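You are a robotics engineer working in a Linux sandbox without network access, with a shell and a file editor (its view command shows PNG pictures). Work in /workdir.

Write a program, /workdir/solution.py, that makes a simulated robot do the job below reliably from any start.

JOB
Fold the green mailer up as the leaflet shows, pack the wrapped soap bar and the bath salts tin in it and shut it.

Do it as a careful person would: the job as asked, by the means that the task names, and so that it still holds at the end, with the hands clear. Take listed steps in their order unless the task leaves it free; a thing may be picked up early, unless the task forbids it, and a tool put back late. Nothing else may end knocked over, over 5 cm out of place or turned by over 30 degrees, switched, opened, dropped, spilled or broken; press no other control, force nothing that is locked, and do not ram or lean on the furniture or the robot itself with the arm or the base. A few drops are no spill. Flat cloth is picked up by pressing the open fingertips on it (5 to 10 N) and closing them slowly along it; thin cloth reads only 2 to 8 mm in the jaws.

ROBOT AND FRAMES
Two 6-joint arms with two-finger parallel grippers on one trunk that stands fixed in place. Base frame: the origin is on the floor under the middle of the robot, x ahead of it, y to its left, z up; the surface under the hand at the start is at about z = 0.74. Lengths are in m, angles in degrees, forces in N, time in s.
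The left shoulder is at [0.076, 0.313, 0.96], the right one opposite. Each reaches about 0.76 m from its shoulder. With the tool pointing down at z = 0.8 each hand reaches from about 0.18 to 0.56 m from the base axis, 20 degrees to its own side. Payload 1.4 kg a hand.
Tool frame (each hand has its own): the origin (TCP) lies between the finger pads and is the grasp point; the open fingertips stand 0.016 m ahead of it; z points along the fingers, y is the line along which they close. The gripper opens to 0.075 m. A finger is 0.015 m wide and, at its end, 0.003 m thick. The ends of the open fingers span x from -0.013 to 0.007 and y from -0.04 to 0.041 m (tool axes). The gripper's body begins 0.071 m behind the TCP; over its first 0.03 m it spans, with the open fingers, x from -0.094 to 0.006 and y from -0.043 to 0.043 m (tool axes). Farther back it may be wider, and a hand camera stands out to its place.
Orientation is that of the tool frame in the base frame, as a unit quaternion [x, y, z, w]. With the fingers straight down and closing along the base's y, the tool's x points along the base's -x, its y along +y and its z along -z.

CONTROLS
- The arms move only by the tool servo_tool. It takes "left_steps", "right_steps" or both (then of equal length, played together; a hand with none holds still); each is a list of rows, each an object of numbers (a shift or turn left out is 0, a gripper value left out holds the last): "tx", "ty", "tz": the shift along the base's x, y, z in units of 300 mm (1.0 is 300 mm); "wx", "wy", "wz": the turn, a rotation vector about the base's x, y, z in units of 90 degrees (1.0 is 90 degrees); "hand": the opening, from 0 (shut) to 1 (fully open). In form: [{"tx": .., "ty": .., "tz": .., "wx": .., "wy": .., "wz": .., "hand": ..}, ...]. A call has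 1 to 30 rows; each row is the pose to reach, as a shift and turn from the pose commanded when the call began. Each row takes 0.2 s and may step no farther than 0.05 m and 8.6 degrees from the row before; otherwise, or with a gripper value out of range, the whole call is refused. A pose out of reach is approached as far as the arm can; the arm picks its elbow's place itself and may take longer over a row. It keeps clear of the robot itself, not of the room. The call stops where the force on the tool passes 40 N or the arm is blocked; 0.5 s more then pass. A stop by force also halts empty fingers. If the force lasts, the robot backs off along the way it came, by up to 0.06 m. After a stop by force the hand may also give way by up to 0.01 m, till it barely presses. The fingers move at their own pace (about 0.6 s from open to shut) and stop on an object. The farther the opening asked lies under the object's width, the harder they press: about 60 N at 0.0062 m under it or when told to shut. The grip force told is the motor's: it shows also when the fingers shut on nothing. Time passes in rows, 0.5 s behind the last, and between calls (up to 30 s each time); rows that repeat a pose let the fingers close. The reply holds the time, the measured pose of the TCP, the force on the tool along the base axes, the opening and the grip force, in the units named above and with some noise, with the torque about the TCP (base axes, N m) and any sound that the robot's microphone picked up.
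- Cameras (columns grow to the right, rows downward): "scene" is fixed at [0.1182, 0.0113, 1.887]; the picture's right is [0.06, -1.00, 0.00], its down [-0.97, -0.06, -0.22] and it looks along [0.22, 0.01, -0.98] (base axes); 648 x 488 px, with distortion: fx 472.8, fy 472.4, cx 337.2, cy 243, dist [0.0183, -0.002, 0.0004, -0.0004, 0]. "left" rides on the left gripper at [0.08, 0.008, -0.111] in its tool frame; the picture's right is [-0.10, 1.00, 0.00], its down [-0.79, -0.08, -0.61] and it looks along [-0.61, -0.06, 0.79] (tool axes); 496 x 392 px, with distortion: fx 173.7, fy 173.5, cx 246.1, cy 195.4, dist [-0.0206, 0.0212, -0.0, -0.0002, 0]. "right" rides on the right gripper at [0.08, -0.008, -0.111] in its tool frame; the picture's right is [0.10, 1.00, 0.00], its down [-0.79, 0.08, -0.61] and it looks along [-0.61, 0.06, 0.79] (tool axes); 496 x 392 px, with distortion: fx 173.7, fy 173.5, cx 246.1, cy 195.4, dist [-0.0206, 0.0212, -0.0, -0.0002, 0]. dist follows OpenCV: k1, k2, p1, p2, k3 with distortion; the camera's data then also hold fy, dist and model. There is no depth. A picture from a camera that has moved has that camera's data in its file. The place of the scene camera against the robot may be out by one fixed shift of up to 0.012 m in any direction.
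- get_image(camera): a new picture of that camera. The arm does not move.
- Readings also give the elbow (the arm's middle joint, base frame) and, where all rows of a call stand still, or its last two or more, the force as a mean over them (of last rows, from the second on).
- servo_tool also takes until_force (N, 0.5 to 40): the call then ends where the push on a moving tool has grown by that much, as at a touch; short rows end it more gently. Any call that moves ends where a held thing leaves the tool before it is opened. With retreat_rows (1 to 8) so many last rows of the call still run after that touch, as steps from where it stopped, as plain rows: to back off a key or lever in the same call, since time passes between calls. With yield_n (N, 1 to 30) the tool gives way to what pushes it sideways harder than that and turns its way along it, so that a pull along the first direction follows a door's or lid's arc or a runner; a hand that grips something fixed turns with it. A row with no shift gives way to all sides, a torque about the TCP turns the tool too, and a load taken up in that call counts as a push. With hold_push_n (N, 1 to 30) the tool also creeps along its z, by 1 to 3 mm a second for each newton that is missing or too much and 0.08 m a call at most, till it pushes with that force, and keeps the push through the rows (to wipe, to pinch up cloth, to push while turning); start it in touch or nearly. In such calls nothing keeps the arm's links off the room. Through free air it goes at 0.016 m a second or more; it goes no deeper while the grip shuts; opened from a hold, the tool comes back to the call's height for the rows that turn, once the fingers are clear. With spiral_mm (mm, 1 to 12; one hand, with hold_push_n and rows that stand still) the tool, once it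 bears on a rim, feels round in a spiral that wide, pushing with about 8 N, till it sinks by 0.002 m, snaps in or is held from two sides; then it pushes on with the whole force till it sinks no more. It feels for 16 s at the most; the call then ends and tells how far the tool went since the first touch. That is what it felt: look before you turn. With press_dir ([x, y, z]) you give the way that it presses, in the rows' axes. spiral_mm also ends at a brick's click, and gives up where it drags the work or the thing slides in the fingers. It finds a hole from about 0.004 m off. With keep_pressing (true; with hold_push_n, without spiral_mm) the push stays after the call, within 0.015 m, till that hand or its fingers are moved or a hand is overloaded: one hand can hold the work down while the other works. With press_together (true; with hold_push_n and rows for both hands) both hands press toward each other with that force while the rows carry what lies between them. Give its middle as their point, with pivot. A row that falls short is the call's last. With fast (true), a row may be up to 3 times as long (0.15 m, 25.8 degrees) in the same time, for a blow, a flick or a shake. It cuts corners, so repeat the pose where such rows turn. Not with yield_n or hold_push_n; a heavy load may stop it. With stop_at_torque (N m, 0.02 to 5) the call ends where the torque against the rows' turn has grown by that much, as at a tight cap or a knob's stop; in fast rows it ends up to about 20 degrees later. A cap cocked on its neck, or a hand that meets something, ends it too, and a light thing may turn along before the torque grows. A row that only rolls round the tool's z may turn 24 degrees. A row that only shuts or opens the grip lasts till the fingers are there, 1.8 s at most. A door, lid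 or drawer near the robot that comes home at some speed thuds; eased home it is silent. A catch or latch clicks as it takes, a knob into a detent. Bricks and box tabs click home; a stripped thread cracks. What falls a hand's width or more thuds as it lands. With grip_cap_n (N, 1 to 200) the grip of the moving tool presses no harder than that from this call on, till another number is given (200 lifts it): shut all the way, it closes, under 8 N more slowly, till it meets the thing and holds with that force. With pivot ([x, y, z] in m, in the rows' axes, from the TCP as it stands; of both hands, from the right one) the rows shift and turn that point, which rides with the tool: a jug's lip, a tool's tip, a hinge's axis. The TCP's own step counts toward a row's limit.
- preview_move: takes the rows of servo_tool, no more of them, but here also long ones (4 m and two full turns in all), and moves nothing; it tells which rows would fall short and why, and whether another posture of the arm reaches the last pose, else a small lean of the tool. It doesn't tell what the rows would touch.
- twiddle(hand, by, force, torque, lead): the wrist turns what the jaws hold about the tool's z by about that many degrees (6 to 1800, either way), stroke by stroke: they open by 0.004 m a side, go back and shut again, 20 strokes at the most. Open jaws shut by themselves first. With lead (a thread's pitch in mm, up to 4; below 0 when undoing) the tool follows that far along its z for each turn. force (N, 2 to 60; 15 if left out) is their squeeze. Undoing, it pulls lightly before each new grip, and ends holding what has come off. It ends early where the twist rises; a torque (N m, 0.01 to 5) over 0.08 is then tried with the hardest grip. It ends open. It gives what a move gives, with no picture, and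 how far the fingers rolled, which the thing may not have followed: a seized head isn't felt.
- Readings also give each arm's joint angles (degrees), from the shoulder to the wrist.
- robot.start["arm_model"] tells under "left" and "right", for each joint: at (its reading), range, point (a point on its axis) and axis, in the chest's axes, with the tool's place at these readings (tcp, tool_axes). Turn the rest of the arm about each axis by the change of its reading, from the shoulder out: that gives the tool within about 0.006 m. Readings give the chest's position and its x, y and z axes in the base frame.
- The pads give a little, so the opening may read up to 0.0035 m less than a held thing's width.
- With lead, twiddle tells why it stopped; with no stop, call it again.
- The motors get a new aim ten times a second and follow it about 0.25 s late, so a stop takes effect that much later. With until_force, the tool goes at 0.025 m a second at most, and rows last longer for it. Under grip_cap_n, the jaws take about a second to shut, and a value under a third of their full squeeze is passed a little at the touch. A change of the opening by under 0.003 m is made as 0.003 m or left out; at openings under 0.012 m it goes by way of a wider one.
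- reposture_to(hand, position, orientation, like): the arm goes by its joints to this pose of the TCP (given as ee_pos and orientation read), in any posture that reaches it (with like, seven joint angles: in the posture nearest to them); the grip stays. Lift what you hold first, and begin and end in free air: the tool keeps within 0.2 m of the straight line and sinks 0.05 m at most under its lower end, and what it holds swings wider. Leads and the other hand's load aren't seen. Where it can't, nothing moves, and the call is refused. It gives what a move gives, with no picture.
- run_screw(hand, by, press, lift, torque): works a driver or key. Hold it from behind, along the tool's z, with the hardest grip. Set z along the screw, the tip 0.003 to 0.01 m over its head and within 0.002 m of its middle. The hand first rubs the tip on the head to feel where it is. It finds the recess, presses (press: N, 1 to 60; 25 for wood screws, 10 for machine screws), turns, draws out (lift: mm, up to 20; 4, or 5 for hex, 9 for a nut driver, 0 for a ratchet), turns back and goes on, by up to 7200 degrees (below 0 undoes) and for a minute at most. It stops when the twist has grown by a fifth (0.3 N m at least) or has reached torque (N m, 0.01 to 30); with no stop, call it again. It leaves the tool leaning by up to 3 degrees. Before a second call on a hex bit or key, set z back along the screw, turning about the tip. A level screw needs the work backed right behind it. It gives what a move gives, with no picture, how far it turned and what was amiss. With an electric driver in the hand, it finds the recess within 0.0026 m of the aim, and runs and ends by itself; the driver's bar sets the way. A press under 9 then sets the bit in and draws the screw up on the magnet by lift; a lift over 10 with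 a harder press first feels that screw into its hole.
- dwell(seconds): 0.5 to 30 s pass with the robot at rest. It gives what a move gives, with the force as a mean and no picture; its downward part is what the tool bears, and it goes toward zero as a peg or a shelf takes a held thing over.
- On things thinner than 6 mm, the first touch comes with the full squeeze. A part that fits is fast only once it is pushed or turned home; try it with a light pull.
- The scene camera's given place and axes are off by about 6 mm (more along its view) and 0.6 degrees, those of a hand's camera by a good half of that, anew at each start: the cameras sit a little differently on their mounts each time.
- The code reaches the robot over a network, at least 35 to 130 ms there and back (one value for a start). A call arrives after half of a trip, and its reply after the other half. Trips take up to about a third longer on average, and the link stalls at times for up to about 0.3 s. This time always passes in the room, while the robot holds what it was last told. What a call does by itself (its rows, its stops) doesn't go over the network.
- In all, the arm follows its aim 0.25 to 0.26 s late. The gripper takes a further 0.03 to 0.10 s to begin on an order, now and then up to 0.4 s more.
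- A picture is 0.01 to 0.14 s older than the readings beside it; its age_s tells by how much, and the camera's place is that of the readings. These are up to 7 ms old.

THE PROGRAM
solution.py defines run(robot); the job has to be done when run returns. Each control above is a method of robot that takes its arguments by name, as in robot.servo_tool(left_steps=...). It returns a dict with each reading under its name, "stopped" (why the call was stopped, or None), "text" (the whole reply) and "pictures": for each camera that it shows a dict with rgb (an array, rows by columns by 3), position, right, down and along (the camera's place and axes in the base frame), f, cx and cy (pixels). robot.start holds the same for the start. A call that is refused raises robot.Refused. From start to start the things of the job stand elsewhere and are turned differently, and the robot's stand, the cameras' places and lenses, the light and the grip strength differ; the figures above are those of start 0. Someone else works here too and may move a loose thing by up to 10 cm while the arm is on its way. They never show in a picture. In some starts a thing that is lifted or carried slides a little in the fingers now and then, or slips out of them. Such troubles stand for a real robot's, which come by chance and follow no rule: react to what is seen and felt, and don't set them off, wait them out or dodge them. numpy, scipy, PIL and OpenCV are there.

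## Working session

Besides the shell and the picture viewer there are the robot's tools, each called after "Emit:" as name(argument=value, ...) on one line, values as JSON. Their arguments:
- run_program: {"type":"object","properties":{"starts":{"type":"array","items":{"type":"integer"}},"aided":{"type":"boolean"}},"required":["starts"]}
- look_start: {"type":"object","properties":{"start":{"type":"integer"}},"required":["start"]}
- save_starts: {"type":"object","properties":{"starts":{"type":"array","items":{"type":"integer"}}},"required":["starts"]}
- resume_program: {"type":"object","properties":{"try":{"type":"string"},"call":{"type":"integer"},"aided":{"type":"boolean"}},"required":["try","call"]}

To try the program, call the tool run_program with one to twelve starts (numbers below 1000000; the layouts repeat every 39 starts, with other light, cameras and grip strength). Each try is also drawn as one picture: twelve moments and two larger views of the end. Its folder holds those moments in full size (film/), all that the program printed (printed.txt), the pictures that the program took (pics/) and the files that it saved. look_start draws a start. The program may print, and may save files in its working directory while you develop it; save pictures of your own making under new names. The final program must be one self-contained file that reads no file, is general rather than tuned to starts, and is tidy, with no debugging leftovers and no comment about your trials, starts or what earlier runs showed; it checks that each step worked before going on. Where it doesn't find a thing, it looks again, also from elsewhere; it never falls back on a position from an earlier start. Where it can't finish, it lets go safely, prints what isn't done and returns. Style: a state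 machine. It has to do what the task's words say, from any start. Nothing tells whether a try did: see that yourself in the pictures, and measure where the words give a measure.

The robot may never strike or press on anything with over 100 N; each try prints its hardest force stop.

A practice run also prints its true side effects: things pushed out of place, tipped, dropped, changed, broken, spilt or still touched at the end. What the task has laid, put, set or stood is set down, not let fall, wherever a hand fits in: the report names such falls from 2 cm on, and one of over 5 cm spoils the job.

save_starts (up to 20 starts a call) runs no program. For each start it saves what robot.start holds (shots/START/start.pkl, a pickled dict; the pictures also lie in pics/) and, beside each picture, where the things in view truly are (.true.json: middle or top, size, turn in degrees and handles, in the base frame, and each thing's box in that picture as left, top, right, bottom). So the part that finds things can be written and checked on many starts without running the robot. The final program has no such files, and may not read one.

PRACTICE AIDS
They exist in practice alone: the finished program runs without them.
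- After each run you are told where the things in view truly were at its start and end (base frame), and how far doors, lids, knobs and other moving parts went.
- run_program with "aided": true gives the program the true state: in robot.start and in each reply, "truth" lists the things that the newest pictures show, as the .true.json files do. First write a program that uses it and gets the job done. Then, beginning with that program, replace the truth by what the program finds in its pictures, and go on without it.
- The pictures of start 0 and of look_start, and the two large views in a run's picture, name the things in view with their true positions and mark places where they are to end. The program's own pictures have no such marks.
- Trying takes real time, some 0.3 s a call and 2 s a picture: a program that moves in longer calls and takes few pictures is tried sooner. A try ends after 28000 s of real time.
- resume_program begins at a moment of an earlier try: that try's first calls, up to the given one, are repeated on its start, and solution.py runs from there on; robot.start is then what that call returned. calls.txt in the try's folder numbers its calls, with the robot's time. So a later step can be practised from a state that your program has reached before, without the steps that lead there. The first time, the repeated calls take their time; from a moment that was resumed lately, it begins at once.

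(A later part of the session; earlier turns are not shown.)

View /workdir/runs/148_start70/film.png

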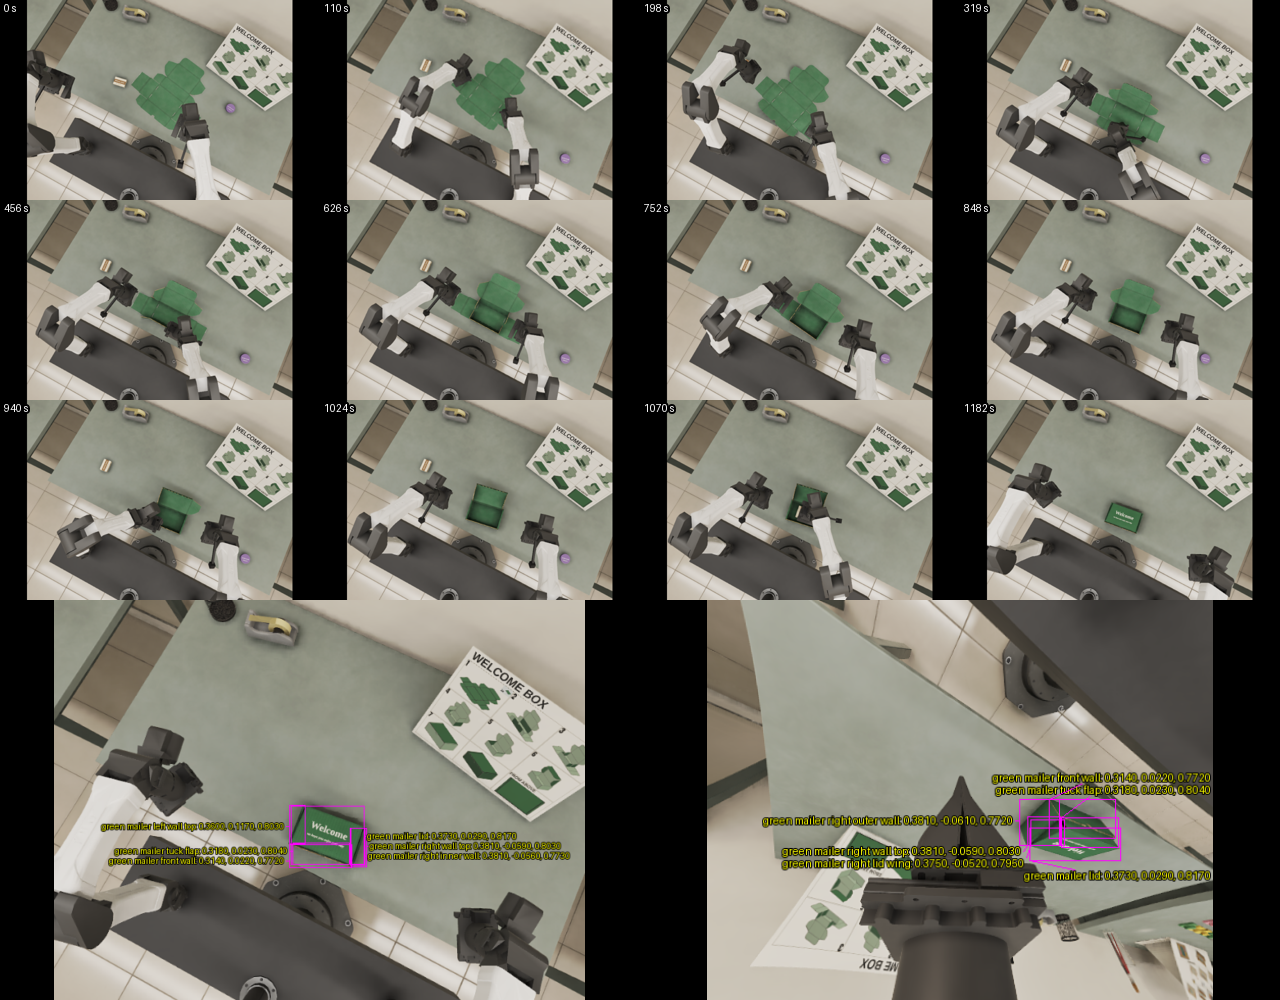

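View /workdir/runs/148_start44/film.png

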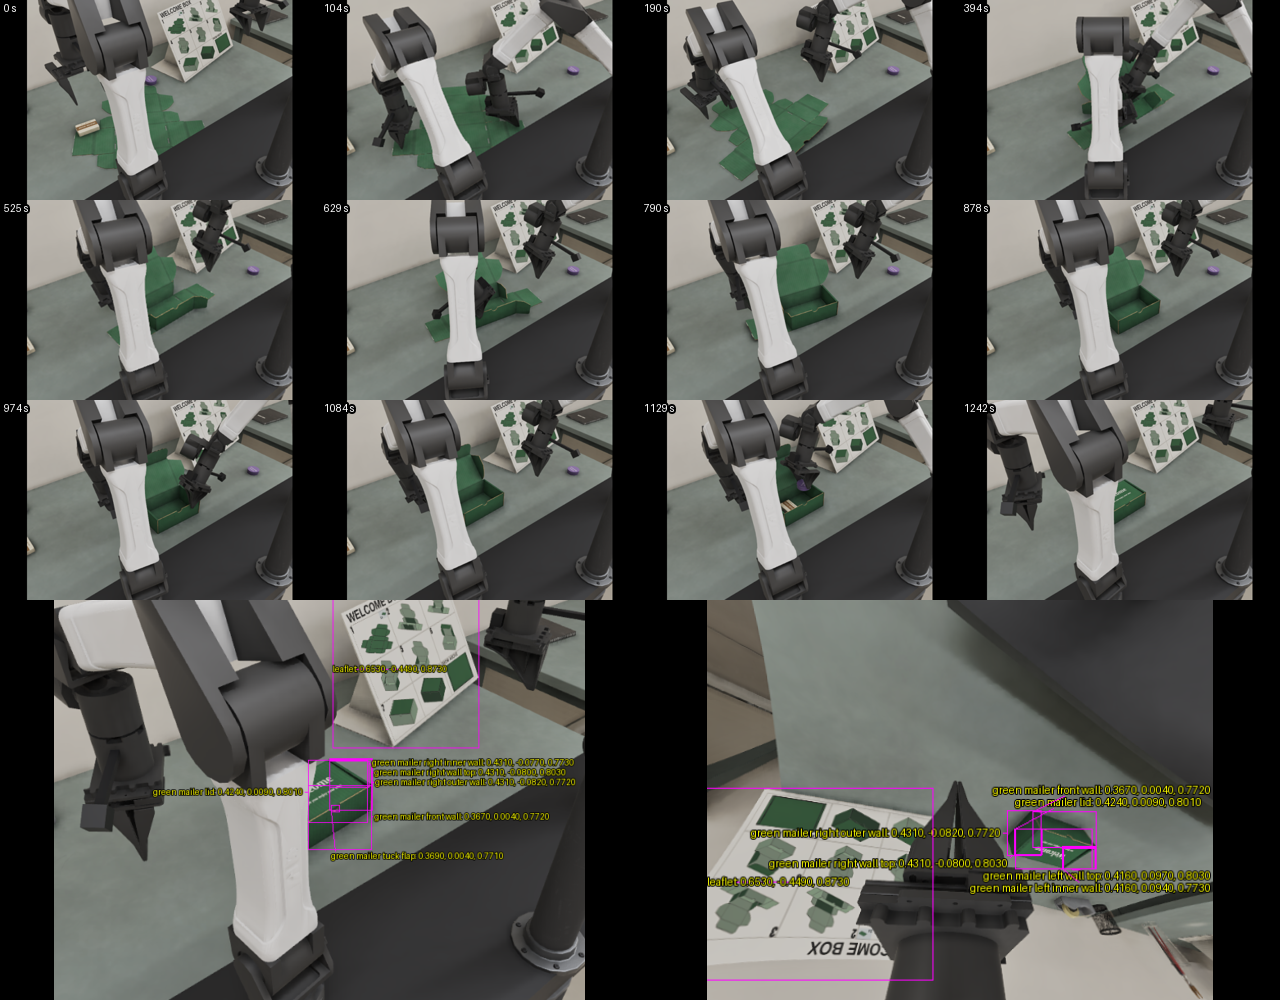

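```bash
cd /workdir && ls runs/148_start70/pics | grep png | tail -22 | tr '\n' ' '; cat src/f_track.py; grep -h " down right\| entered right\| opened right" runs/14[78]_*/log.txt runs/137_*/log.txt | grep " down \| XX" | cut -c1-150
```

```text
519_left.png 521_left.png 522_right.png 523_scene.png 525_right.png 530_left.png 531_right.png 532_scene.png 535_right.png 537_left.png 538_right.png 539_scene.png 547_left.png 548_right.png 549_scene.png 551_left.png 552_right.png 566_left.png 567_right.png 568_scene.png 570_left.png 571_right.png # ---------------------------------------------------------------- following the mailer as it is folded

class Sight:
    """A view made ready to be compared with the mailer.  doubt is the uncertainty of its pose (m, degrees)."""

    def __init__(self, view, doubt):
        self.view, self.told = view, view.pose
        self.doubt = np.repeat([doubt[0], np.radians(doubt[1])], 3)
        light, plain = view.soft[..., 1], view.green < 0.085
        robot = (light < 72) & (warmth(view.soft) < 0.04) | (light > 175) & (view.name == 'scene')
        self.covered = cv2.morphologyEx((plain & robot).astype(np.float32), cv2.MORPH_OPEN, np.ones((4, 4)))
        self.vote = (np.where(plain, -1, 1) * (1 - self.covered)).astype(np.float32)

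    def edges(self, mailer, mask):
        """The rim points at which the green should be seen to end: numbers, places, picture places and normals."""
        view, (points, ways) = self.view, mailer.rim()
        faces, eye = mailer.R[RIM_PANEL, :, 2], view.pose.t - points
        facing, far = np.sign((faces * eye).sum(1))[:, None], np.linalg.norm(eye, axis=1)
        cut_pixels = RIM_CUT * (np.cross(ways, faces) * eye).sum(1) * CARD * view.f[0] / far ** 2
        points = points + faces * facing * CARD / 2
        uv = view.project(points)
        along = view.project(points + ways * 1e-3) - uv
        normals = facing * along[:, ::-1] * vec(-1, 1) / (np.linalg.norm(along, axis=1)[:, None] + 1e-9)
        behind = sample(mask, (uv + 2.5 * normals)[None])[0]
        covered = sample(self.covered, np.stack([uv - 2 * normals, uv + 2 * normals])).max(0)
        seen = np.flatnonzero(((cut_pixels > 0.45) | (behind == 0)) & (covered < 0.3) & view.inside(uv, 4)
                              & (eye @ view.pose.R[:, 2] < -0.02))
        seen = seen[~mailer.hides(points[seen], view.pose.t)]
        return seen, points[seen], uv[seen], normals[seen]

    def drops(self, uv, normals, reach):
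        """How clearly (0 to 1) the green ends within reach pixels of each place, and how far out."""
        if not len(uv):
            return np.zeros(0), np.zeros(0)
        s = np.arange(-reach - 1.5, reach + 1.6, 0.5)
        line = uv[:, None] + normals[:, None] * s[None, :, None]
        green, free = sample(self.view.green, line), sample(self.covered, line + 1.5 * normals[:, None]) < 0.3
        drop = (green[:, :-4] - green[:, 4:]) * (green[:, :-4] > 0.075) * free[:, 4:]
        rows, s = np.arange(len(uv)), s[2:-2]
        nearness = np.exp(-0.5 * (s / reach) ** 2)
        best = (np.minimum(drop, 0.04 + drop / 8) * nearness)[:, 1:-1].argmax(1) + 1
        before, peak, after = (drop[rows, best + k] for k in (-1, 0, 1))
        offset = s[best] + np.clip(0.25 * (after - before) / np.maximum(2 * peak - before - after, 1e-4), -0.5, 0.5)
        return np.clip(peak / 0.03 - 0.4, 0, 1) * nearness[best] ** 0.5, offset

    def agreement(self, mailer, reach=2.0):
        """How well this mailer agrees with the picture: a score, and the clearness of each edge point."""
        mask = mailer.silhouette(self.view)
        clear = self.drops(*self.edges(mailer, mask)[2:], reach)[0]
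        pixel = 100 * np.linalg.norm(self.view.pose.t - mailer.pose.t) / self.view.f[0]
        return (clear - 0.3).sum() + 0.25 * pixel ** 2 * cv2.mean(self.vote * mask)[0] * mask.size, clear


def refine(sights, mailer, spreads, reaches):
    """Fits the mailer's pose, the creases named in spreads and the cameras' poses to the edges in the pictures."""
    loose, first = [NAMES.index(name) for name in spreads], mailer
    size = 3 + len(loose)
    spread = np.concatenate([(0.02, 0.02, 0.2), np.radians(list(spreads.values())), *[s.doubt for s in sights]])
    x = np.concatenate([np.zeros(size), *[s.view.pose.minus(s.told) for s in sights]])
    for reach in reaches:
        H, g = np.diag(spread ** -2.0), -x / spread ** 2
        hinges = [(mailer.at(*PANELS[name][1], 0, name), mailer.way(*PANELS[name][2], 0, name)) for name in spreads]
        for k, sight in enumerate(sights):
            view = sight.view
            seen, points, uv, normals = sight.edges(mailer, mailer.silhouette(view))
            clear, offset = sight.drops(uv, normals, reach)
            slope = np.stack([((view.project(points + d) - uv) * normals).sum(1) for d in 1e-4 * np.eye(3)], 1) / 1e-4
            J = np.zeros((len(seen), len(x)))
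            J[:, :2], J[:, 2] = slope[:, :2], np.cross(points - mailer.pose.t, slope)[:, 2]
            for j, (point, axis) in enumerate(hinges):
                J[:, 3 + j] = RIM_HANGS_ON[seen, loose[j]] * (np.cross(points - point, slope) @ axis)
            J[:, size + 6 * k:size + 6 * k + 6] = -np.hstack([slope, np.cross(points - view.pose.t, slope)])
            variance = 0.6 ** 2 + (0.0008 * np.linalg.norm(slope, axis=1)) ** 2
            weight = 0.3 * clear / (variance + offset ** 2 * min(1, 3 / reach) ** 2)
            H, g = H + J.T @ (J * weight[:, None]), g + J.T @ (weight * offset)
        x = x + np.linalg.solve(H, g)
        mailer = Mailer(first.pose.nudged(np.r_[x[:2], 0, 0, 0, x[2]]),
                        first.angles | {name: first.angles[name] + np.degrees(d) for name, d in zip(spreads, x[3:])})
        for sight, shift in zip(sights, x[size:].reshape(-1, 6)):
            sight.view.pose = sight.told.nudged(shift)
    return mailer


def likely_pose(scene, mailer):
    """Where the mailer's outline fits the view from above best, within 0.14 m and 45 degrees of its pose."""
    view, best = scene.view, (-np.inf,)
    pixel = (view.pose.t[2] - TABLE) / view.f[0]
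    reach, edge = int(0.14 / pixel), 300
    vote = np.pad(scene.vote, edge)
    for yaw in range(-45, 46, 3):
        turned = Mailer(Pose(mailer.pose.t, rz(yaw) @ mailer.pose.R), mailer.angles)
        mask = turned.silhouette(view).astype(np.float32)
        u, v, w, h = cv2.boundingRect(mask.astype(np.uint8))
        score = cv2.matchTemplate(vote[edge + v - reach:edge + v + h + reach, edge + u - reach:edge + u + w + reach],
                                  mask[v:v + h, u:u + w], cv2.TM_CCORR)
        _, top, _, place = cv2.minMaxLoc(score)
        best = max(best, (top - abs(yaw), place, yaw))
    uv = view.project(mailer.pose.t + np.array([(0, 0, 0), mm(1, 0, 0), mm(0, 1, 0)]))
    shift = np.linalg.solve((uv[1:] - uv[0]).T, np.subtract(best[1], reach))
    return Pose(mailer.pose.t + mm(*shift, 0), rz(best[2]) @ mailer.pose.R)


def track(sights, before, pose, angles, touched):
    """The mailer as the pictures show it, and the share of its edges that were found.

    pose is where it is expected, angles gives the expected angle and the range of each crease that has been worked on
    since, and touched names the creases that are no longer flat.  The last sight is the view from above.
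    """
    expected = {name: (before.angles[name], 3) for name in NAMES if name in touched} | angles
    spreads, found = {name: within for name, (_, within) in expected.items()}, []

    def score(mailer):
        surprise = sum(min(4, 2 * ((mailer.angles[name] - angle) / within) ** 2) for name, (angle, within) in expected.items())
        return sum(sight.agreement(mailer)[0] for sight in sights) - surprise

    def vary(mailer, name, trials):
        return max((mailer.folded(**{name: trial}) for trial in (mailer.angles[name], *trials)), key=score)

    hoped = before.folded(**{name: angle for name, (angle, _) in angles.items()})
    for guess in (hoped, before) if angles else (before,):
        likely = likely_pose(sights[-1], Mailer(pose, guess.angles))
        for start in (pose, likely) if gap(pose, likely) > 0.008 else (pose,):
            for sight in sights:
                sight.view.pose = sight.told
            mailer = refine(sights, Mailer(start, guess.angles), spreads, (8, 6, 4))
            for name in sorted(angles, key=NAMES.index):
                (angle, within), was = angles[name], before.angles[name]
                mailer = vary(mailer, name, np.arange(min(angle - within, was - 5), max(angle + within, was + 5), 3))
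            mailer = refine(sights, mailer, spreads, (4, 3, 2))
            for name in sorted(expected, key=NAMES.index) if angles else ():
                mailer = vary(mailer, name, mailer.angles[name] + np.r_[-15, -10, -6, -3, 3, 6, 10, 15])
            mailer = refine(sights, mailer, spreads, (2, 2, 2))
            found.append((score(mailer), mailer, [sight.view.pose for sight in sights]))
    mailer, views = max(found, key=lambda fit: fit[0])[1:]
    for sight, pose in zip(sights, views):
        sight.view.pose = pose
    for name in sorted(expected, key=NAMES.index):          # a crease may also have gone where it was not expected
        other = vary(mailer, name, np.arange(-40, 130, 5))
        if score(other) > score(mailer) + 10:
            expected[name], spreads[name] = (other.angles[name], 10), 10
            mailer = refine(sights, other, spreads, (4, 3, 2))
    return mailer, np.concatenate([sight.agreement(mailer)[1] for sight in sights]).mean()
   [61] down right tip [ 0.3701 -0.1546  0.7406] box [-115.6  -84.6   -0.4] err [-0.7 -0.2 -2.4] [-0.   0.3 -0.2] F [1.8, 0.1, 9.5] w 0.0
   [69] down right tip [ 0.4148 -0.0593  0.74  ] box [ -1.2 -83.7  -1. ] err [-1.6  0.9 -3. ] [-0.2  0.3  0.1] F [1.8, 0.8, 10.0] w 0.0
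   [80] down right tip [ 0.4884 -0.0423  0.7404] box [112.6 -86.2  -0.6] err [-2.5 -1.  -2.6] [-0.4  0.4 -0.1] F [0.9, 0.6, 9.5] w 0.0
   [88] down right tip [ 0.53   -0.0367  0.7394] box [187.5 -27.8  -1.6] err [-3.6 -1.1 -3.6] [-0.5  0.7  0. ] F [-3.5, -0.7, 8.6] w 0.0
   [97] down right tip [ 0.4623 -0.0581  0.7391] box [187.1 -26.6  -1.9] err [-3.   1.6 -3.9] [-0.2  0.4  0. ] F [0.1, 0.5, 9.4] w 0.0
   [222] down right tip [ 0.3734 -0.0582  0.741 ] box [189.4 -25.9   0. ] err [-1.   0.4 -2. ] [ 0.1  0.4 -0.2] F [0.8, 1.2, 9.2] w 0.0
   [230] down right tip [ 0.371  -0.1574  0.7407] box [189.7 -26.   -0.3] err [-1.   0.2 -2.3] [ 0.1  0.4 -0.2] F [1.1, 0.0, 9.8] w 0.0
   [579] down right tip [0.3665 0.0135 0.7959] box [  6.7 -45.3  54.9] err [ 0.5 -6.7 -0.5] [-1.2  0.1 -0.7] F [-2.6, -2.6, 11.4] w 0.072
   [61] down right tip [ 0.4101 -0.1074  0.7407] box [189.2 -26.4  -0.3] err [-1.6  0.3 -2.3] [-0.2  0.1  0.2] F [-1.8, -1.1, 8.5] w 0.0
   [68] down right tip [ 0.3857 -0.0584  0.7411] box [190.4 -26.4   0.1] err [-1.3 -0.7 -1.9] [-0.   0.  -0.3] F [-1.3, 0.5, 9.6] w 0.0
   [159] down right tip [ 0.3692 -0.0524  0.7413] box [189.7 -25.8   0.3] err [-0.8  0.2 -1.7] [-0.   0.2 -0.2] F [0.4, -0.3, 10.4] w 0.0
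   [166] down right tip [ 0.3661 -0.1494  0.741 ] box [189.1 -26.6  -0. ] err [-1.7  0.7 -2. ] [0.  0.3 0.3] F [1.0, 0.6, 9.6] w 0.0
   [536] down right tip [0.3386 0.0066 0.796 ] box [  7.2 -48.1  55. ] err [-1.9 -7.5 -0.4] [-1.3  0.4 -0.5] F [-2.7, -3.3, 12.0] w 0.0722
   [81] down right tip [ 0.3995 -0.1227  0.7417] box [189.6 -26.6   0.7] err [-1.5  0.7 -1.3] [-0.1  0.1  0.1] F [0.7, 0.6, 10.1] w 0.0
   [89] down right tip [ 0.3292 -0.0464  0.7423] box [191.5 -24.    1.3] err [ 0.6 -1.7 -0.7] [-0.4  0.  -0.4] F [1.7, 2.5, 11.6] w 0.0
   [149] down right tip [ 0.3091 -0.0391  0.7427] box [191.2 -25.5   1.7] err [-0.8 -1.  -0.3] [ 0.   0.3 -0.2] F [-0.1, -0.3, 11.7] w 0.0
   [156] down right tip [ 0.3427 -0.1517  0.7425] box [190.2 -26.1   1.5] err [-1.2 -0.2 -0.5] [0.1 0.4 0.1] F [1.1, 0.4, 9.6] w 0.0
   [538] down right tip [0.3454 0.0105 0.7968] box [  6.5 -45.8  55.8] err [ 0.4 -6.5  0.5] [-0.9 -0.3 -0.7] F [-1.2, -3.7, 12.4] w 0.0719
   [61] down right tip [ 0.2558 -0.1983  0.7428] box [195.7  14.9   1.8] err [ 0.1  0.3 -0.2] [ 0.2 -0.2  0.3] F [1.0, -1.4, 10.1] w 0.0
   [68] down right tip [ 0.3192 -0.1125  0.7425] box [192.4 -25.7   1.5] err [-1.2 -2.2 -0.5] [-0.1  0.1  0. ] F [0.3, -0.2, 9.5] w 0.0
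   [75] down right tip [ 0.3915 -0.0353  0.7417] box [189.7 -26.5   0.7] err [-1.5  0.1 -1.3] [-0.2 -0.  -0.1] F [1.1, 2.0, 10.1] w 0.0
   [82] down right tip [ 0.4024 -0.0197  0.7418] box [189.2 -25.8   0.8] err [-1.   0.6 -1.2] [0.1 0.2 0.1] F [-0.4, 1.7, 10.9] w 0.0
   [190] down right tip [ 0.3942 -0.0227  0.742 ] box [190.1 -25.8   1. ] err [-0.8 -0.3 -1. ] [-0.2  0.2 -0.1] F [0.1, -0.6, 9.5] w 0.0
   [197] down right tip [ 0.3772 -0.1242  0.7417] box [190.  -25.7   0.7] err [-0.7 -0.1 -1.3] [-0.   0.2 -0.1] F [3.5, 2.0, 10.9] w 0.0
   [529] down right tip [0.3664 0.0113 0.7953] box [  6.1 -45.9  54.3] err [-0.3 -6.1 -1.1] [-1.2  0.1 -0.6] F [-1.0, -2.7, 12.1] w 0.072
   [68] down right tip [ 0.3029 -0.2579  0.7421] box [190.4 -26.3   1.1] err [-1.3 -0.2 -0.9] [0.  0.2 0. ] F [1.0, -1.6, 9.4] w 0.0
   [78] down right tip [ 0.3444 -0.164   0.7414] box [190.4 -27.    0.4] err [-2.  -0.4 -1.6] [-0.2  0.3  0.1] F [0.2, 0.5, 9.1] w 0.0
   [86] down right tip [ 0.3881 -0.0629  0.7406] box [189.5 -26.7  -0.4] err [-1.7  0.2 -2.4] [-0.3  0.2  0.1] F [-0.7, 1.5, 9.5] w 0.0
   [147] down right tip [ 0.3858 -0.0312  0.7406] box [191.3 -27.   -0.4] err [-1.7 -1.7 -2.4] [-0.3  0.2 -0.2] F [-0.5, -1.3, 9.9] w 0.0
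   [155] down right tip [ 0.3718 -0.1318  0.741 ] box [191.2 -26.8  -0. ] err [-1.7 -1.4 -2. ] [-0.1  0.3  0.2] F [0.9, 0.2, 8.3] w 0.0
   [521] down right tip [0.3684 0.0087 0.7958] box [  9.9 -47.5  54.8] err [ -1.6 -10.   -0.6] [-1.8  0.4 -0.6] F [-1.0, -3.3, 11.9] w 0.0715
   [61] down right tip [ 0.508  -0.2443  0.7406] box [189.6 -26.7  -0.4] err [-1.7 -0.5 -2.4] [-0.1  0.2 -0.1] F [-0.3, -0.5, 9.0] w 0.0
   [71] down right tip [ 0.4156 -0.1656  0.7411] box [189.1 -25.9   0.1] err [-1.1  0.8 -1.9] [ 0.  -0.1  0.1] F [1.1, 1.0, 9.7] w 0.0
   [80] down right tip [ 0.3361 -0.0632  0.7418] box [190.6 -25.1   0.8] err [-0.2 -0.6 -1.2] [-0.1 -0.2  0.1] F [0.0, 0.6, 8.9] w 0.0
   [124] down right tip [ 0.3167 -0.0431  0.742 ] box [189. -25.   1.] err [ 0.2  1.  -1. ] [-0.2  0.  -0.1] F [1.9, 0.7, 9.7] w 0.0
   [134] down right tip [ 0.3467 -0.1512  0.7418] box [190.9 -25.2   0.8] err [-0.2 -0.9 -1.2] [ 0.1 -0.2 -0.1] F [1.6, -0.3, 9.7] w 0.0
   [507] down right tip [0.3689 0.0151 0.7963] box [  4.5 -43.7  55.3] err [ 1.8 -4.4 -0.1] [-0.9 -0.6 -0.5] F [-0.6, -2.2, 11.3] w 0.0722
   [61] down right tip [ 0.3405 -0.0559  0.7428] box [116.4  84.3   1.8] err [-1.1 -1.1 -0.2] [-0.1  0.2  0.2] F [-1.1, -0.5, 10.1] w 0.0
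   [69] down right tip [ 0.368  -0.046   0.7408] box [190.  -28.4  -0.2] err [-3.3 -0.5 -2.2] [-0.3  0.4  0.2] F [-0.7, 0.1, 8.9] w 0.0
   [176] down right tip [ 0.3663 -0.048   0.741 ] box [190.6 -27.9  -0. ] err [-2.8 -1.  -2. ] [-0.2  0.2  0. ] F [2.4, 1.8, 10.7] w 0.0
   [183] down right tip [ 0.3639 -0.1497  0.7411] box [190.2 -26.8   0.1] err [-1.7 -0.4 -1.9] [0.1 0.3 0.3] F [-0.9, -0.1, 8.1] w 0.0
   [514] down right tip [0.3679 0.0143 0.795 ] box [  8.  -46.1  54. ] err [-0.2 -8.1 -1.4] [-1.4  0.3 -0.6] F [-1.8, -3.9, 11.5] w 0.0722
< truncated lines 185-195 >
...] [-1.   0.1 -0.6] F [-2.1, -3.2, 11.7] w 0.0724
   [61] down right tip [ 0.3577 -0.0869  0.7429] box [116.7  83.7   1.9] err [-1.7 -1.3 -0.1] [-0.2  0.4  0.1] F [0.1, -1.0, 11.3] w 0.0
   [123] down right tip [ 0.3577 -0.0532  0.7408] box [190.7 -26.6  -0.2] err [-1.5 -0.8 -2.2] [-0.1  0.4 -0.2] F [-0.9, -0.7, 11.2] w 0.0
   [132] down right tip [ 0.3645 -0.154   0.7408] box [190.5 -27.2  -0.2] err [-2.1 -0.7 -2.2] [-0.1  0.3  0.1] F [-0.3, 0.2, 8.4] w 0.0
   [485] down right tip [0.3609 0.0135 0.7963] box [  5.9 -47.5  55.3] err [-1.9 -6.  -0. ] [-1.4  0.3 -0.5] F [-1.7, -2.3, 12.2] w 0.0719
   [61] down right tip [ 0.2482 -0.0377  0.7424] box [194.6  15.8   1.4] err [ 1.4  0.9 -0.6] [ 0.2 -0.3  0.2] F [0.7, -0.5, 9.6] w 0.0
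   [71] down right tip [ 0.3045 -0.0568  0.7413] box [191.2 -26.3   0.3] err [-1.4 -1.1 -1.7] [-0.3  0.3 -0.1] F [0.8, 0.2, 9.0] w 0.0
   [79] down right tip [ 0.3649 -0.062   0.7405] box [189.3 -26.1  -0.5] err [-1.2  0.4 -2.5] [-0.   0.2 -0.1] F [2.2, 0.7, 10.5] w 0.0
   [155] down right tip [ 0.3648 -0.0723  0.7405] box [190.  -26.2  -0.5] err [-1.2 -0.2 -2.5] [-0.1  0.4 -0.1] F [1.6, 0.5, 10.2] w 0.0
   [164] down right tip [ 0.3676 -0.1744  0.7406] box [191.1 -26.6  -0.4] err [-1.5 -1.3 -2.4] [-0.   0.3 -0.1] F [0.5, -0.7, 8.4] w 0.0
   [562] down right tip [0.3726 0.0147 0.7941] box [  7.  -43.8  53.1] err [ 1.5 -6.9 -2.3] [-1.2 -0.3 -0.6] F [-2.7, -3.7, 10.6] w 0.0722
   [61] down right tip [ 0.3035 -0.2386  0.7405] box [189.2 -27.1  -0.5] err [-2.1  0.9 -2.5] [0.  0.3 0. ] F [0.1, 0.7, 5.4] w 0.0
   [67] down right tip [ 0.3408 -0.1468  0.7399] box [190.8 -27.6  -1.1] err [-2.5 -0.9 -3.1] [-0.   0.3  0.2] F [0.6, 0.3, 8.7] w 0.0
   [169] down right tip [ 0.3607 -0.0563  0.7404] box [188.9 -25.6  -0.6] err [-0.8  1.1 -2.6] [ 0.1  0.2 -0. ] F [0.9, 0.2, 9.1] w 0.0
   [176] down right tip [ 0.3649 -0.1582  0.7399] box [189.5 -26.5  -1.1] err [-1.5  0.4 -3.1] [-0.   0.1 -0. ] F [0.5, 2.0, 9.1] w 0.0
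   [586] down right tip [0.3688 0.0171 0.795 ] box [  4.  -45.9  54. ] err [-0.3 -4.  -1.3] [-1.3 -0.2 -0.3] F [-1.5, -2.6, 9.7] w 0.0722
   [61] down right tip [ 0.4588 -0.1007  0.7402] box [190.4 -25.7  -0.8] err [-0.3 -0.8 -2.8] [-0.2  0.2  0.1] F [3.9, 1.0, 9.9] w 0.0
   [70] down right tip [ 0.3932 -0.0561  0.7404] box [189.4 -25.9  -0.6] err [-1.   0.3 -2.6] [-0.1 -0.3  0.1] F [-1.8, -0.9, 8.6] w 0.0
   [162] down right tip [ 0.3675 -0.0433  0.7405] box [190.5 -25.7  -0.5] err [-0.6 -0.7 -2.5] [ 0.1 -0.  -0.2] F [-1.2, -1.4, 9.7] w 0.0
   [170] down right tip [ 0.352  -0.1402  0.7406] box [189.8 -25.7  -0.4] err [-0.7  0.2 -2.4] [ 0.1 -0.   0.1] F [1.4, 0.2, 8.9] w 0.0
   [542] down right tip [0.367  0.0119 0.7956] box [  7.2 -45.1  54.6] err [ 0.6 -7.1 -0.7] [-1.4  0.1 -0.6] F [-0.6, -1.9, 10.4] w 0.0722
   [61] down right tip [ 0.3702 -0.1549  0.7411] box [-115.6  -84.7    0.1] err [-0.7 -0.2 -1.9] [-0.1  0.3 -0.2] F [-0.4, -1.4, 9.2] w 0.0
   [69] down right tip [ 0.4148 -0.0607  0.7405] box [ -1.4 -84.2  -0.5] err [-1.5  0.3 -2.5] [-0.2  0.3 -0. ] F [-1.2, -0.1, 10.6] w 0.0
   [78] down right tip [ 0.4901 -0.0427  0.7406] box [113.3 -86.7  -0.4] err [-1.8 -1.5 -2.4] [-0.3  0.5 -0. ] F [2.6, 1.8, 11.0] w 0.0
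   [86] down right tip [ 0.5294 -0.0345  0.7398] box [187.  -26.6  -1.2] err [-3.4  0.1 -3.2] [-0.4  0.4  0.2] F [1.2, 1.7, 9.7] w 0.0
   [96] down right tip [ 0.4615 -0.0573  0.7398] box [187.4 -25.6  -1.2] err [-1.9  1.9 -3.2] [0.1 0.4 0.2] F [-1.5, 0.8, 8.5] w 0.0
   [189] down right tip [ 0.3801 -0.0517  0.7414] box [190.6 -24.8   0.4] err [ 0.3 -0.5 -1.6] [ 0.1  0.2 -0.2] F [2.7, 2.0, 10.2] w 0.0
   [197] down right tip [ 0.3729 -0.1509  0.7408] box [189.4 -26.2  -0.2] err [-1.3  0.4 -2.2] [0.  0.4 0. ] F [0.8, -0.3, 9.4] w 0.0
   [535] down right tip [0.3638 0.0156 0.7959] box [  5.8 -45.5  54.9] err [ 0.1 -5.8 -0.5] [-1.2 -0.2 -0.8] F [-1.4, -4.1, 13.1] w 0.072
   [61] down right tip [ 0.3989 -0.124   0.7417] box [190.8 -27.    0.7] err [-2.1 -0.3 -1.3] [-0.1  0.2  0.1] F [0.4, -0.5, 10.1] w 0.0
   [68] down right tip [ 0.329  -0.0473  0.7422] box [192.  -24.2   1.2] err [ 0.2 -2.1 -0.8] [-0.3  0.  -0.2] F [0.1, 0.7, 9.8] w 0.0
   [127] down right tip [ 0.3097 -0.0408  0.7425] box [189.8 -26.6   1.5] err [-1.4  0.6 -0.5] [ 0.   0.2 -0.2] F [1.1, 0.1, 10.1] w 0.0
   [134] down right tip [ 0.3446 -0.1563  0.7422] box [190.7 -26.1   1.2] err [-1.1 -0.7 -0.8] [ 0.   0.1 -0.1] F [0.6, 0.2, 10.6] w 0.0
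   [528] down right tip [0.3505 0.0192 0.8045] box [ -1.7 -38.6  63.5] err [6.4 2.4 8.2] [ 1.  -1.1 -0.7] F [0.0, -0.9, 10.8] w 0.0723
   [68] down right tip [ 0.3027 -0.2581  0.7414] box [190.3 -26.2   0.4] err [-1.2 -0.1 -1.6] [-0.   0.3  0.1] F [1.1, -1.6, 8.9] w 0.0
   [77] down right tip [ 0.3422 -0.1668  0.7404] box [190.7 -26.9  -0.6] err [-1.9 -0.7 -2.6] [-0.2  0.2 -0. ] F [1.5, 1.4, 8.1] w 0.0
   [85] down right tip [ 0.3875 -0.0677  0.7395] box [190.7 -27.   -1.5] err [-1.8 -1.1 -3.5] [-0.3  0.4  0.1] F [1.3, 1.8, 9.3] w 0.0
   [178] down right tip [ 0.3847 -0.0347  0.7395] box [192.1 -28.   -1.5] err [-2.6 -2.6 -3.5] [-0.2  0.4 -0.1] F [1.2, 0.9, 10.4] w 0.0
   [186] down right tip [ 0.3709 -0.1339  0.7401] box [190.4 -27.2  -0.9] err [-2.2 -0.7 -2.9] [-0.2  0.3 -0. ] F [0.8, 1.5, 8.2] w 0.0
   [583] down right tip [0.3663 0.0104 0.7946] box [  7.9 -47.1  53.6] err [-1.4 -8.  -1.8] [-1.4  0.2 -0.4] F [-0.5, -2.8, 12.4] w 0.0715
   [61] down right tip [ 0.2667 -0.2932  0.743 ] box [194.9  15.4   2. ] err [0.7 0.9 0. ] [ 0.5 -0.  -0.3] F [0.1, -0.8, 9.7] w 0.0
   [67] down right tip [ 0.2877 -0.1965  0.7428] box [192.1 -25.2   1.8] err [-0.5 -2.  -0.2] [-0.3  0.1 -0.2] F [0.4, -1.9, 9.6] w 0.0
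   [75] down right tip [ 0.3445 -0.1027  0.7424] box [190.4 -26.9   1.4] err [-1.9 -0.5 -0.6] [-0.2 -0.   0.2] F [0.8, 0.5, 10.7] w 0.0
   [136] down right tip [ 0.356  -0.0412  0.7422] box [189.5 -25.8   1.2] err [-0.9  0.5 -0.8] [0.  0.2 0.1] F [2.2, 1.2, 10.2] w 0.0
   [145] down right tip [ 0.3568 -0.1364  0.7422] box [189.3 -26.7   1.2] err [-1.8  0.6 -0.8] [0.1 0.4 0.1] F [0.6, 0.3, 9.6] w 0.0
   [477] down right tip [0.3693 0.0109 0.7969] box [  6.9 -46.8  55.9] err [-1.1 -7.   0.6] [-0.9  0.2 -0.6] F [-1.6, -2.9, 12.1] w 0.0722
   [61] down right tip [ 0.3749 -0.0206  0.7423] box [188.5 -24.8   1.3] err [-0.4  1.5 -0.7] [ 0.2  0.2 -0.1] F [1.0, 0.6, 9.5] w 0.0
   [68] down right tip [ 0.3781 -0.0368  0.7422] box [191.5 -26.    1.2] err [-0.6 -1.7 -0.8] [-0.1  0.3 -0.3] F [-0.4, -1.1, 8.9] w 0.0
   [192] down right tip [ 0.3652 -0.0347  0.7424] box [190.3 -27.1   1.4] err [-2.  -0.6 -0.6] [ 0.   0.4 -0.2] F [-2.1, -2.4, 9.1] w 0.0
   [202] down right tip [ 0.3701 -0.1356  0.7419] box [189.3 -27.4   0.9] err [-2.5  0.2 -1.1] [-0.1  0.3  0.3] F [1.1, 0.0, 9.7] w 0.0
   [633] down right tip [0.3678 0.0111 0.7972] box [  6.  -46.9  56.2] err [-1.3 -6.1  0.8] [-1.   0.7 -0.5] F [-2.5, -2.6, 11.4] w 0.0721
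   [61] down right tip [ 0.3736 -0.0764  0.7426] box [116.7  84.    1.6] err [-1.6 -1.2 -0.4] [-0.1  0.3 -0. ] F [-1.1, -0.3, 10.0] w 0.0
   [71] down right tip [ 0.351  -0.0555  0.7411] box [192.9 -25.2   0.1] err [-0.2 -2.9 -1.9] [-0.3  0.  -0.3] F [1.0, -1.4, 8.9] w 0.0
   [209] down right tip [ 0.3649 -0.0434  0.7409] box [192.6 -26.4  -0.1] err [-1.  -2.7 -2.1] [-0.2  0.1 -0.1] F [0.0, -0.9, 9.1] w 0.0
   [216] down right tip [ 0.363  -0.1417  0.7413] box [189.6 -27.2   0.3] err [-2.2  0.1 -1.7] [-0.1  0.1 -0. ] F [1.4, 0.6, 9.5] w 0.0
   [557] down right tip [0.345  0.0117 0.7948] box [  6.1 -45.3  53.8] err [ 0.7 -6.1 -1.5] [-1.  -0.2 -0.8] F [-2.2, -3.3, 11.2] w 0.0722
   [61] down right tip [ 0.3883 -0.1598  0.741 ] box [190.3 -26.9   0. ] err [-1.9 -0.3 -2. ] [ 0.1  0.2 -0.1] F [-1.6, -0.1, 8.3] w 0.0
   [73] down right tip [ 0.2996 -0.045   0.7417] box [190.4 -25.4   0.7] err [-0.5 -0.3 -1.3] [-0.3  0.1 -0.1] F [0.9, 1.8, 11.0] w 0.0
   [134] down right tip [ 0.2885 -0.034   0.742 ] box [192.5 -24.1   1. ] err [-0.  -2.7 -1. ] [-0.3 -0.  -0. ] F [-1.6, -2.1, 10.6] w 0.0
   [141] down right tip [ 0.3354 -0.1519  0.7415] box [192.5 -26.    0.5] err [-1.1 -2.4 -1.5] [-0.3  0.3 -0.3] F [0.8, -0.4, 8.7] w 0.0
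   [168] down right tip [ 0.3494 -0.1802  0.7415] box [190.5 -26.8   0.5] err [-1.8 -0.5 -1.5] [-0.1  0.4  0.2] F [0.0, -0.2, 8.8] w 0.0
   [109] down right tip [ 0.248  -0.0386  0.7422] box [195.9  16.9   1.2] err [ 1.7 -0.8 -0.8] [-0. -0. -0.] F [1.6, -0.2, 9.8] w 0.0
   [119] down right tip [ 0.3041 -0.0582  0.7411] box [192.1 -26.7   0.1] err [-1.9 -2.  -1.9] [-0.   0.4 -0. ] F [0.4, -0.8, 9.0] w 0.0
   [127] down right tip [ 0.3664 -0.0629  0.7404] box [190.1 -26.   -0.6] err [-1.  -0.3 -2.6] [ 0.   0.3 -0. ] F [2.3, 0.9, 10.1] w 0.0
   [219] down right tip [ 0.3556 -0.07    0.7405] box [190.4 -26.3  -0.5] err [-1.2 -0.6 -2.5] [ 0.1  0.3 -0.2] F [0.9, -0.5, 9.7] w 0.0
   [228] down right tip [ 0.3641 -0.1711  0.7408] box [189.2 -27.2  -0.2] err [-2.3  0.6 -2.2] [-0.   0.4 -0. ] F [0.3, -0.5, 8.4] w 0.0
   [597] down right tip [0.3655 0.0128 0.7948] box [  7.6 -47.9  53.8] err [-2.5 -7.6 -1.5] [-1.3  0.6 -0.6] F [-2.6, -2.4, 10.7] w 0.072
   [68] down right tip [ 0.4009 -0.166   0.7396] box [189.4 -26.7  -1.4] err [-1.8  0.3 -3.4] [-0.2  0.6  0.2] F [0.2, -0.6, 8.3] w 0.0
   [77] down right tip [ 0.3806 -0.0668  0.74  ] box [189.4 -27.   -1. ] err [-2.1  0.2 -3. ] [-0.   0.2  0.1] F [-2.1, 0.3, 9.5] w 0.0
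   [153] down right tip [ 0.3618 -0.0557  0.7403] box [190.4 -26.   -0.7] err [-0.9 -0.5 -2.7] [-0.1  0.3  0.1] F [1.3, 1.0, 10.4] w 0.0
   [161] down right tip [ 0.3603 -0.1514  0.7407] box [188.8 -28.   -0.3] err [-3.1  0.9 -2.3] [-0.2  0.6  0.2] F [1.3, 0.5, 7.7] w 0.0
   [500] down right tip [0.3662 0.0095 0.7951] box [  6.5 -48.5  54.1] err [-2.8 -6.7 -1.3] [-1.5  0.7 -0.6] F [-2.3, -3.1, 11.6] w 0.0719
   [61] down right tip [ 0.4718 -0.2795  0.7414] box [111.2 183.8   0.4] err [-1.7 -0.2 -1.6] [-0.1  0.4 -0. ] F [1.3, -1.0, 9.9] w 0.0
   [70] down right tip [ 0.3096 -0.1438  0.7426] box [189.2 -26.5   1.6] err [-1.2  1.2 -0.4] [0.2 0.1 0.1] F [0.0, 0.0, 10.7] w 0.0
   [80] down right tip [ 0.3717 -0.0583  0.7421] box [189.8 -26.5   1.1] err [-1.6  0.1 -0.9] [-0.1  0.1  0.1] F [-1.5, -1.4, 9.2] w 0.0
   [89] down right tip [ 0.3783 -0.0457  0.7421] box [190.1 -25.9   1.1] err [-0.9 -0.3 -0.9] [-0.1  0.1 -0. ] F [-2.0, -3.0, 9.8] w 0.0
   [168] down right tip [ 0.3656 -0.0376  0.7426] box [189.2 -26.3   1.6] err [-1.4  0.7 -0.4] [ 0.3  0.2 -0.1] F [1.8, 1.2, 11.0] w 0.0
   [176] down right tip [ 0.361  -0.136   0.7417] box [188.  -27.    0.7] err [-2.2  1.8 -1.3] [0.  0.3 0.3] F [3.2, 1.3, 10.8] w 0.0
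   [506] down right tip [0.3534 0.0151 0.797 ] box [  5.8 -46.8  56. ] err [-1.2 -5.9  0.6] [-0.9  0.5 -0.3] F [-1.1, -3.1, 13.8] w 0.0722
   [61] down right tip [ 0.2907 -0.079   0.7421] box [190.2 -25.6   1.1] err [-0.6 -0.2 -0.9] [-0.  -0.1  0.3] F [0.7, -0.3, 9.9] w 0.0
   [71] down right tip [ 0.3466 -0.0473  0.7416] box [189.  -25.7   0.6] err [-0.9  0.9 -1.4] [-0.1  0.1 -0.2] F [1.1, -0.6, 10.8] w 0.0
   [146] down right tip [ 0.3655 -0.0396  0.7415] box [190.7 -26.4   0.5] err [-1.2 -0.9 -1.5] [-0.   0.2  0. ] F [0.6, 0.7, 9.5] w 0.0
   [153] down right tip [ 0.3663 -0.1364  0.7411] box [190.4 -26.9   0.1] err [-1.8 -0.6 -1.9] [-0.1  0.2  0.1] F [0.0, 0.3, 9.1] w 0.0
   [186] down right tip [ 0.3647 -0.1576  0.741 ] box [190.6 -27.5   0. ] err [-2.4 -0.8 -2. ] [ 0.   0.2 -0.1] F [1.1, -0.2, 9.5] w 0.0
   [520] down right tip [0.3659 0.0116 0.796 ] box [  7.4 -45.9  55. ] err [-0.3 -7.4 -0.4] [-1.4  0.2 -0.5] F [-2.5, -2.3, 10.9] w 0.0716
   [61] down right tip [ 0.2695 -0.1816  0.7425] box [191.  -27.1   1.5] err [-2.4 -0.2 -0.5] [-0.1  0.5  0.1] F [0.6, -0.2, 10.3] w 0.0
   [69] down right tip [ 0.3297 -0.1026  0.7418] box [190.9 -27.2   0.8] err [-2.3 -0.7 -1.2] [-0.3  0.2  0. ] F [1.6, 1.3, 10.1] w 0.0
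   [76] down right tip [ 0.351  -0.0732  0.7416] box [190.  -26.9   0.6] err [-1.9 -0.  -1.4] [-0.3  0.2  0. ] F [-1.6, -0.4, 9.8] w 0.0
   [84] down right tip [ 0.3521 -0.0712  0.7414] box [190.3 -27.1   0.4] err [-2.  -0.4 -1.6] [-0.1  0.2  0.1] F [-1.0, -0.3, 9.8] w 0.0
   [91] down right tip [ 0.3534 -0.0695  0.7415] box [190.2 -27.1   0.5] err [-2.  -0.4 -1.5] [-0.1  0.3 -0. ] F [2.9, 1.9, 10.1] w 0.0
   [166] down right tip [ 0.336  -0.0723  0.7417] box [191.5 -27.5   0.7] err [-2.5 -1.7 -1.3] [-0.1  0.4 -0.2] F [0.9, -0.2, 9.6] w 0.0
   [175] down right tip [ 0.3468 -0.1647  0.7417] box [189.5 -27.    0.7] err [-2.   0.4 -1.3] [0.1 0.2 0.3] F [1.0, 0.6, 9.6] w 0.0
   [209] down right tip [ 0.3487 -0.1805  0.7417] box [190.1 -27.1   0.7] err [-2.1 -0.1 -1.3] [ 0.   0.4 -0. ] F [-0.7, 0.0, 8.6] w 0.0
   [216] down right tip [ 0.3508 -0.1872  0.7415] box [191.  -26.9   0.5] err [-1.9 -1.1 -1.5] [ 0.1  0.4 -0.1] F [0.4, 0.0, 8.5] w 0.0
   [554] down right tip [0.3597 0.0091 0.7954] box [  6.  -46.4  54.4] err [-0.9 -6.  -0.9] [-1.2  0.  -0.3] F [-1.4, -2.6, 10.9] w 0.0721
   [61] down right tip [ 0.3228 -0.0686  0.742 ] box [191.  -26.2   1. ] err [-1.3 -0.9 -1. ] [-0.   0.2 -0.1] F [-1.6, -1.4, 8.6] w 0.0
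   [156] down right tip [ 0.3679 -0.0542  0.7412] box [191.6 -26.7   0.2] err [-1.5 -1.8 -1.8] [-0.   0.3 -0.2] F [-2.2, -1.4, 9.2] w 0.0
   [165] down right tip [ 0.3631 -0.1563  0.7417] box [189.9 -26.1   0.7] err [-1.1  0.  -1.3] [-0.1  0.4  0.3] F [0.7, 0.2, 9.8] w 0.0
   [500] down right tip [ 0.3456 -0.0058  0.7961] box [  6.2 -45.1  55.1] err [ 0.7 -6.2 -0.3] [-1.1 -0.2 -0.6] F [-0.7, -4.0, 11.4] w 0.0714
   [61] down right tip [ 0.4586 -0.1014  0.7399] box [191.1 -26.   -1.1] err [-0.1 -1.5 -3.1] [-0.1 -0.   0.1] F [-0.9, -1.6, 10.1] w 0.0
   [70] down right tip [ 0.3922 -0.0565  0.74  ] box [189.5 -26.6  -1. ] err [-1.6 -0.  -3. ] [-0.3 -0.   0.1] F [0.3, 0.8, 8.7] w 0.0
   [162] down right tip [ 0.3675 -0.0433  0.7405] box [190.7 -25.2  -0.5] err [-0.1 -0.7 -2.5] [ 0.1  0.1 -0.2] F [0.0, -0.2, 8.3] w 0.0
   [171] down right tip [ 0.3527 -0.145   0.7407] box [190.3 -26.   -0.3] err [-0.9 -0.4 -2.3] [ 0.1  0.2 -0. ] F [1.9, 0.7, 8.5] w 0.0
   [205] down right tip [ 0.3447 -0.1797  0.7409] box [189.9 -25.5  -0.1] err [-0.5  0.1 -2.1] [ 0.3  0.  -0. ] F [0.4, -0.7, 9.2] w 0.0
   [555] down right tip [0.3688 0.0117 0.7954] box [  5.7 -45.4  54.4] err [ 0.3 -5.7 -1. ] [-1.   0.1 -0.6] F [-1.2, -2.3, 11.5] w 0.0715
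   [61] down right tip [ 0.33   -0.1233  0.742 ] box [196.7  12.6   1. ] err [-2.5  0.5 -1. ] [0.  0.3 0.1] F [0.6, 0.9, 9.2] w 0.0
   [70] down right tip [ 0.3602 -0.0641  0.7412] box [191.1 -26.6   0.2] err [-1.7 -1.1 -1.8] [-0.   0.2  0. ] F [1.0, 0.4, 9.6] w 0.0
   [180] down right tip [ 0.388  -0.0371  0.7406] box [190.7 -27.6  -0.4] err [-2.4 -1.2 -2.4] [-0.2  0.5 -0.2] F [-0.4, 0.8, 8.7] w 0.0
   [189] down right tip [ 0.3702 -0.1395  0.7411] box [189.4 -27.8   0.1] err [-2.9  0.3 -1.9] [0.1 0.5 0. ] F [0.8, 0.8, 9.3] w 0.0
   [521] down right tip [0.3679 0.0167 0.7961] box [  4.3 -46.4  55.1] err [-0.8 -4.3 -0.3] [-0.9  0.2 -0.3] F [-0.5, -2.9, 12.5] w 0.0724
```

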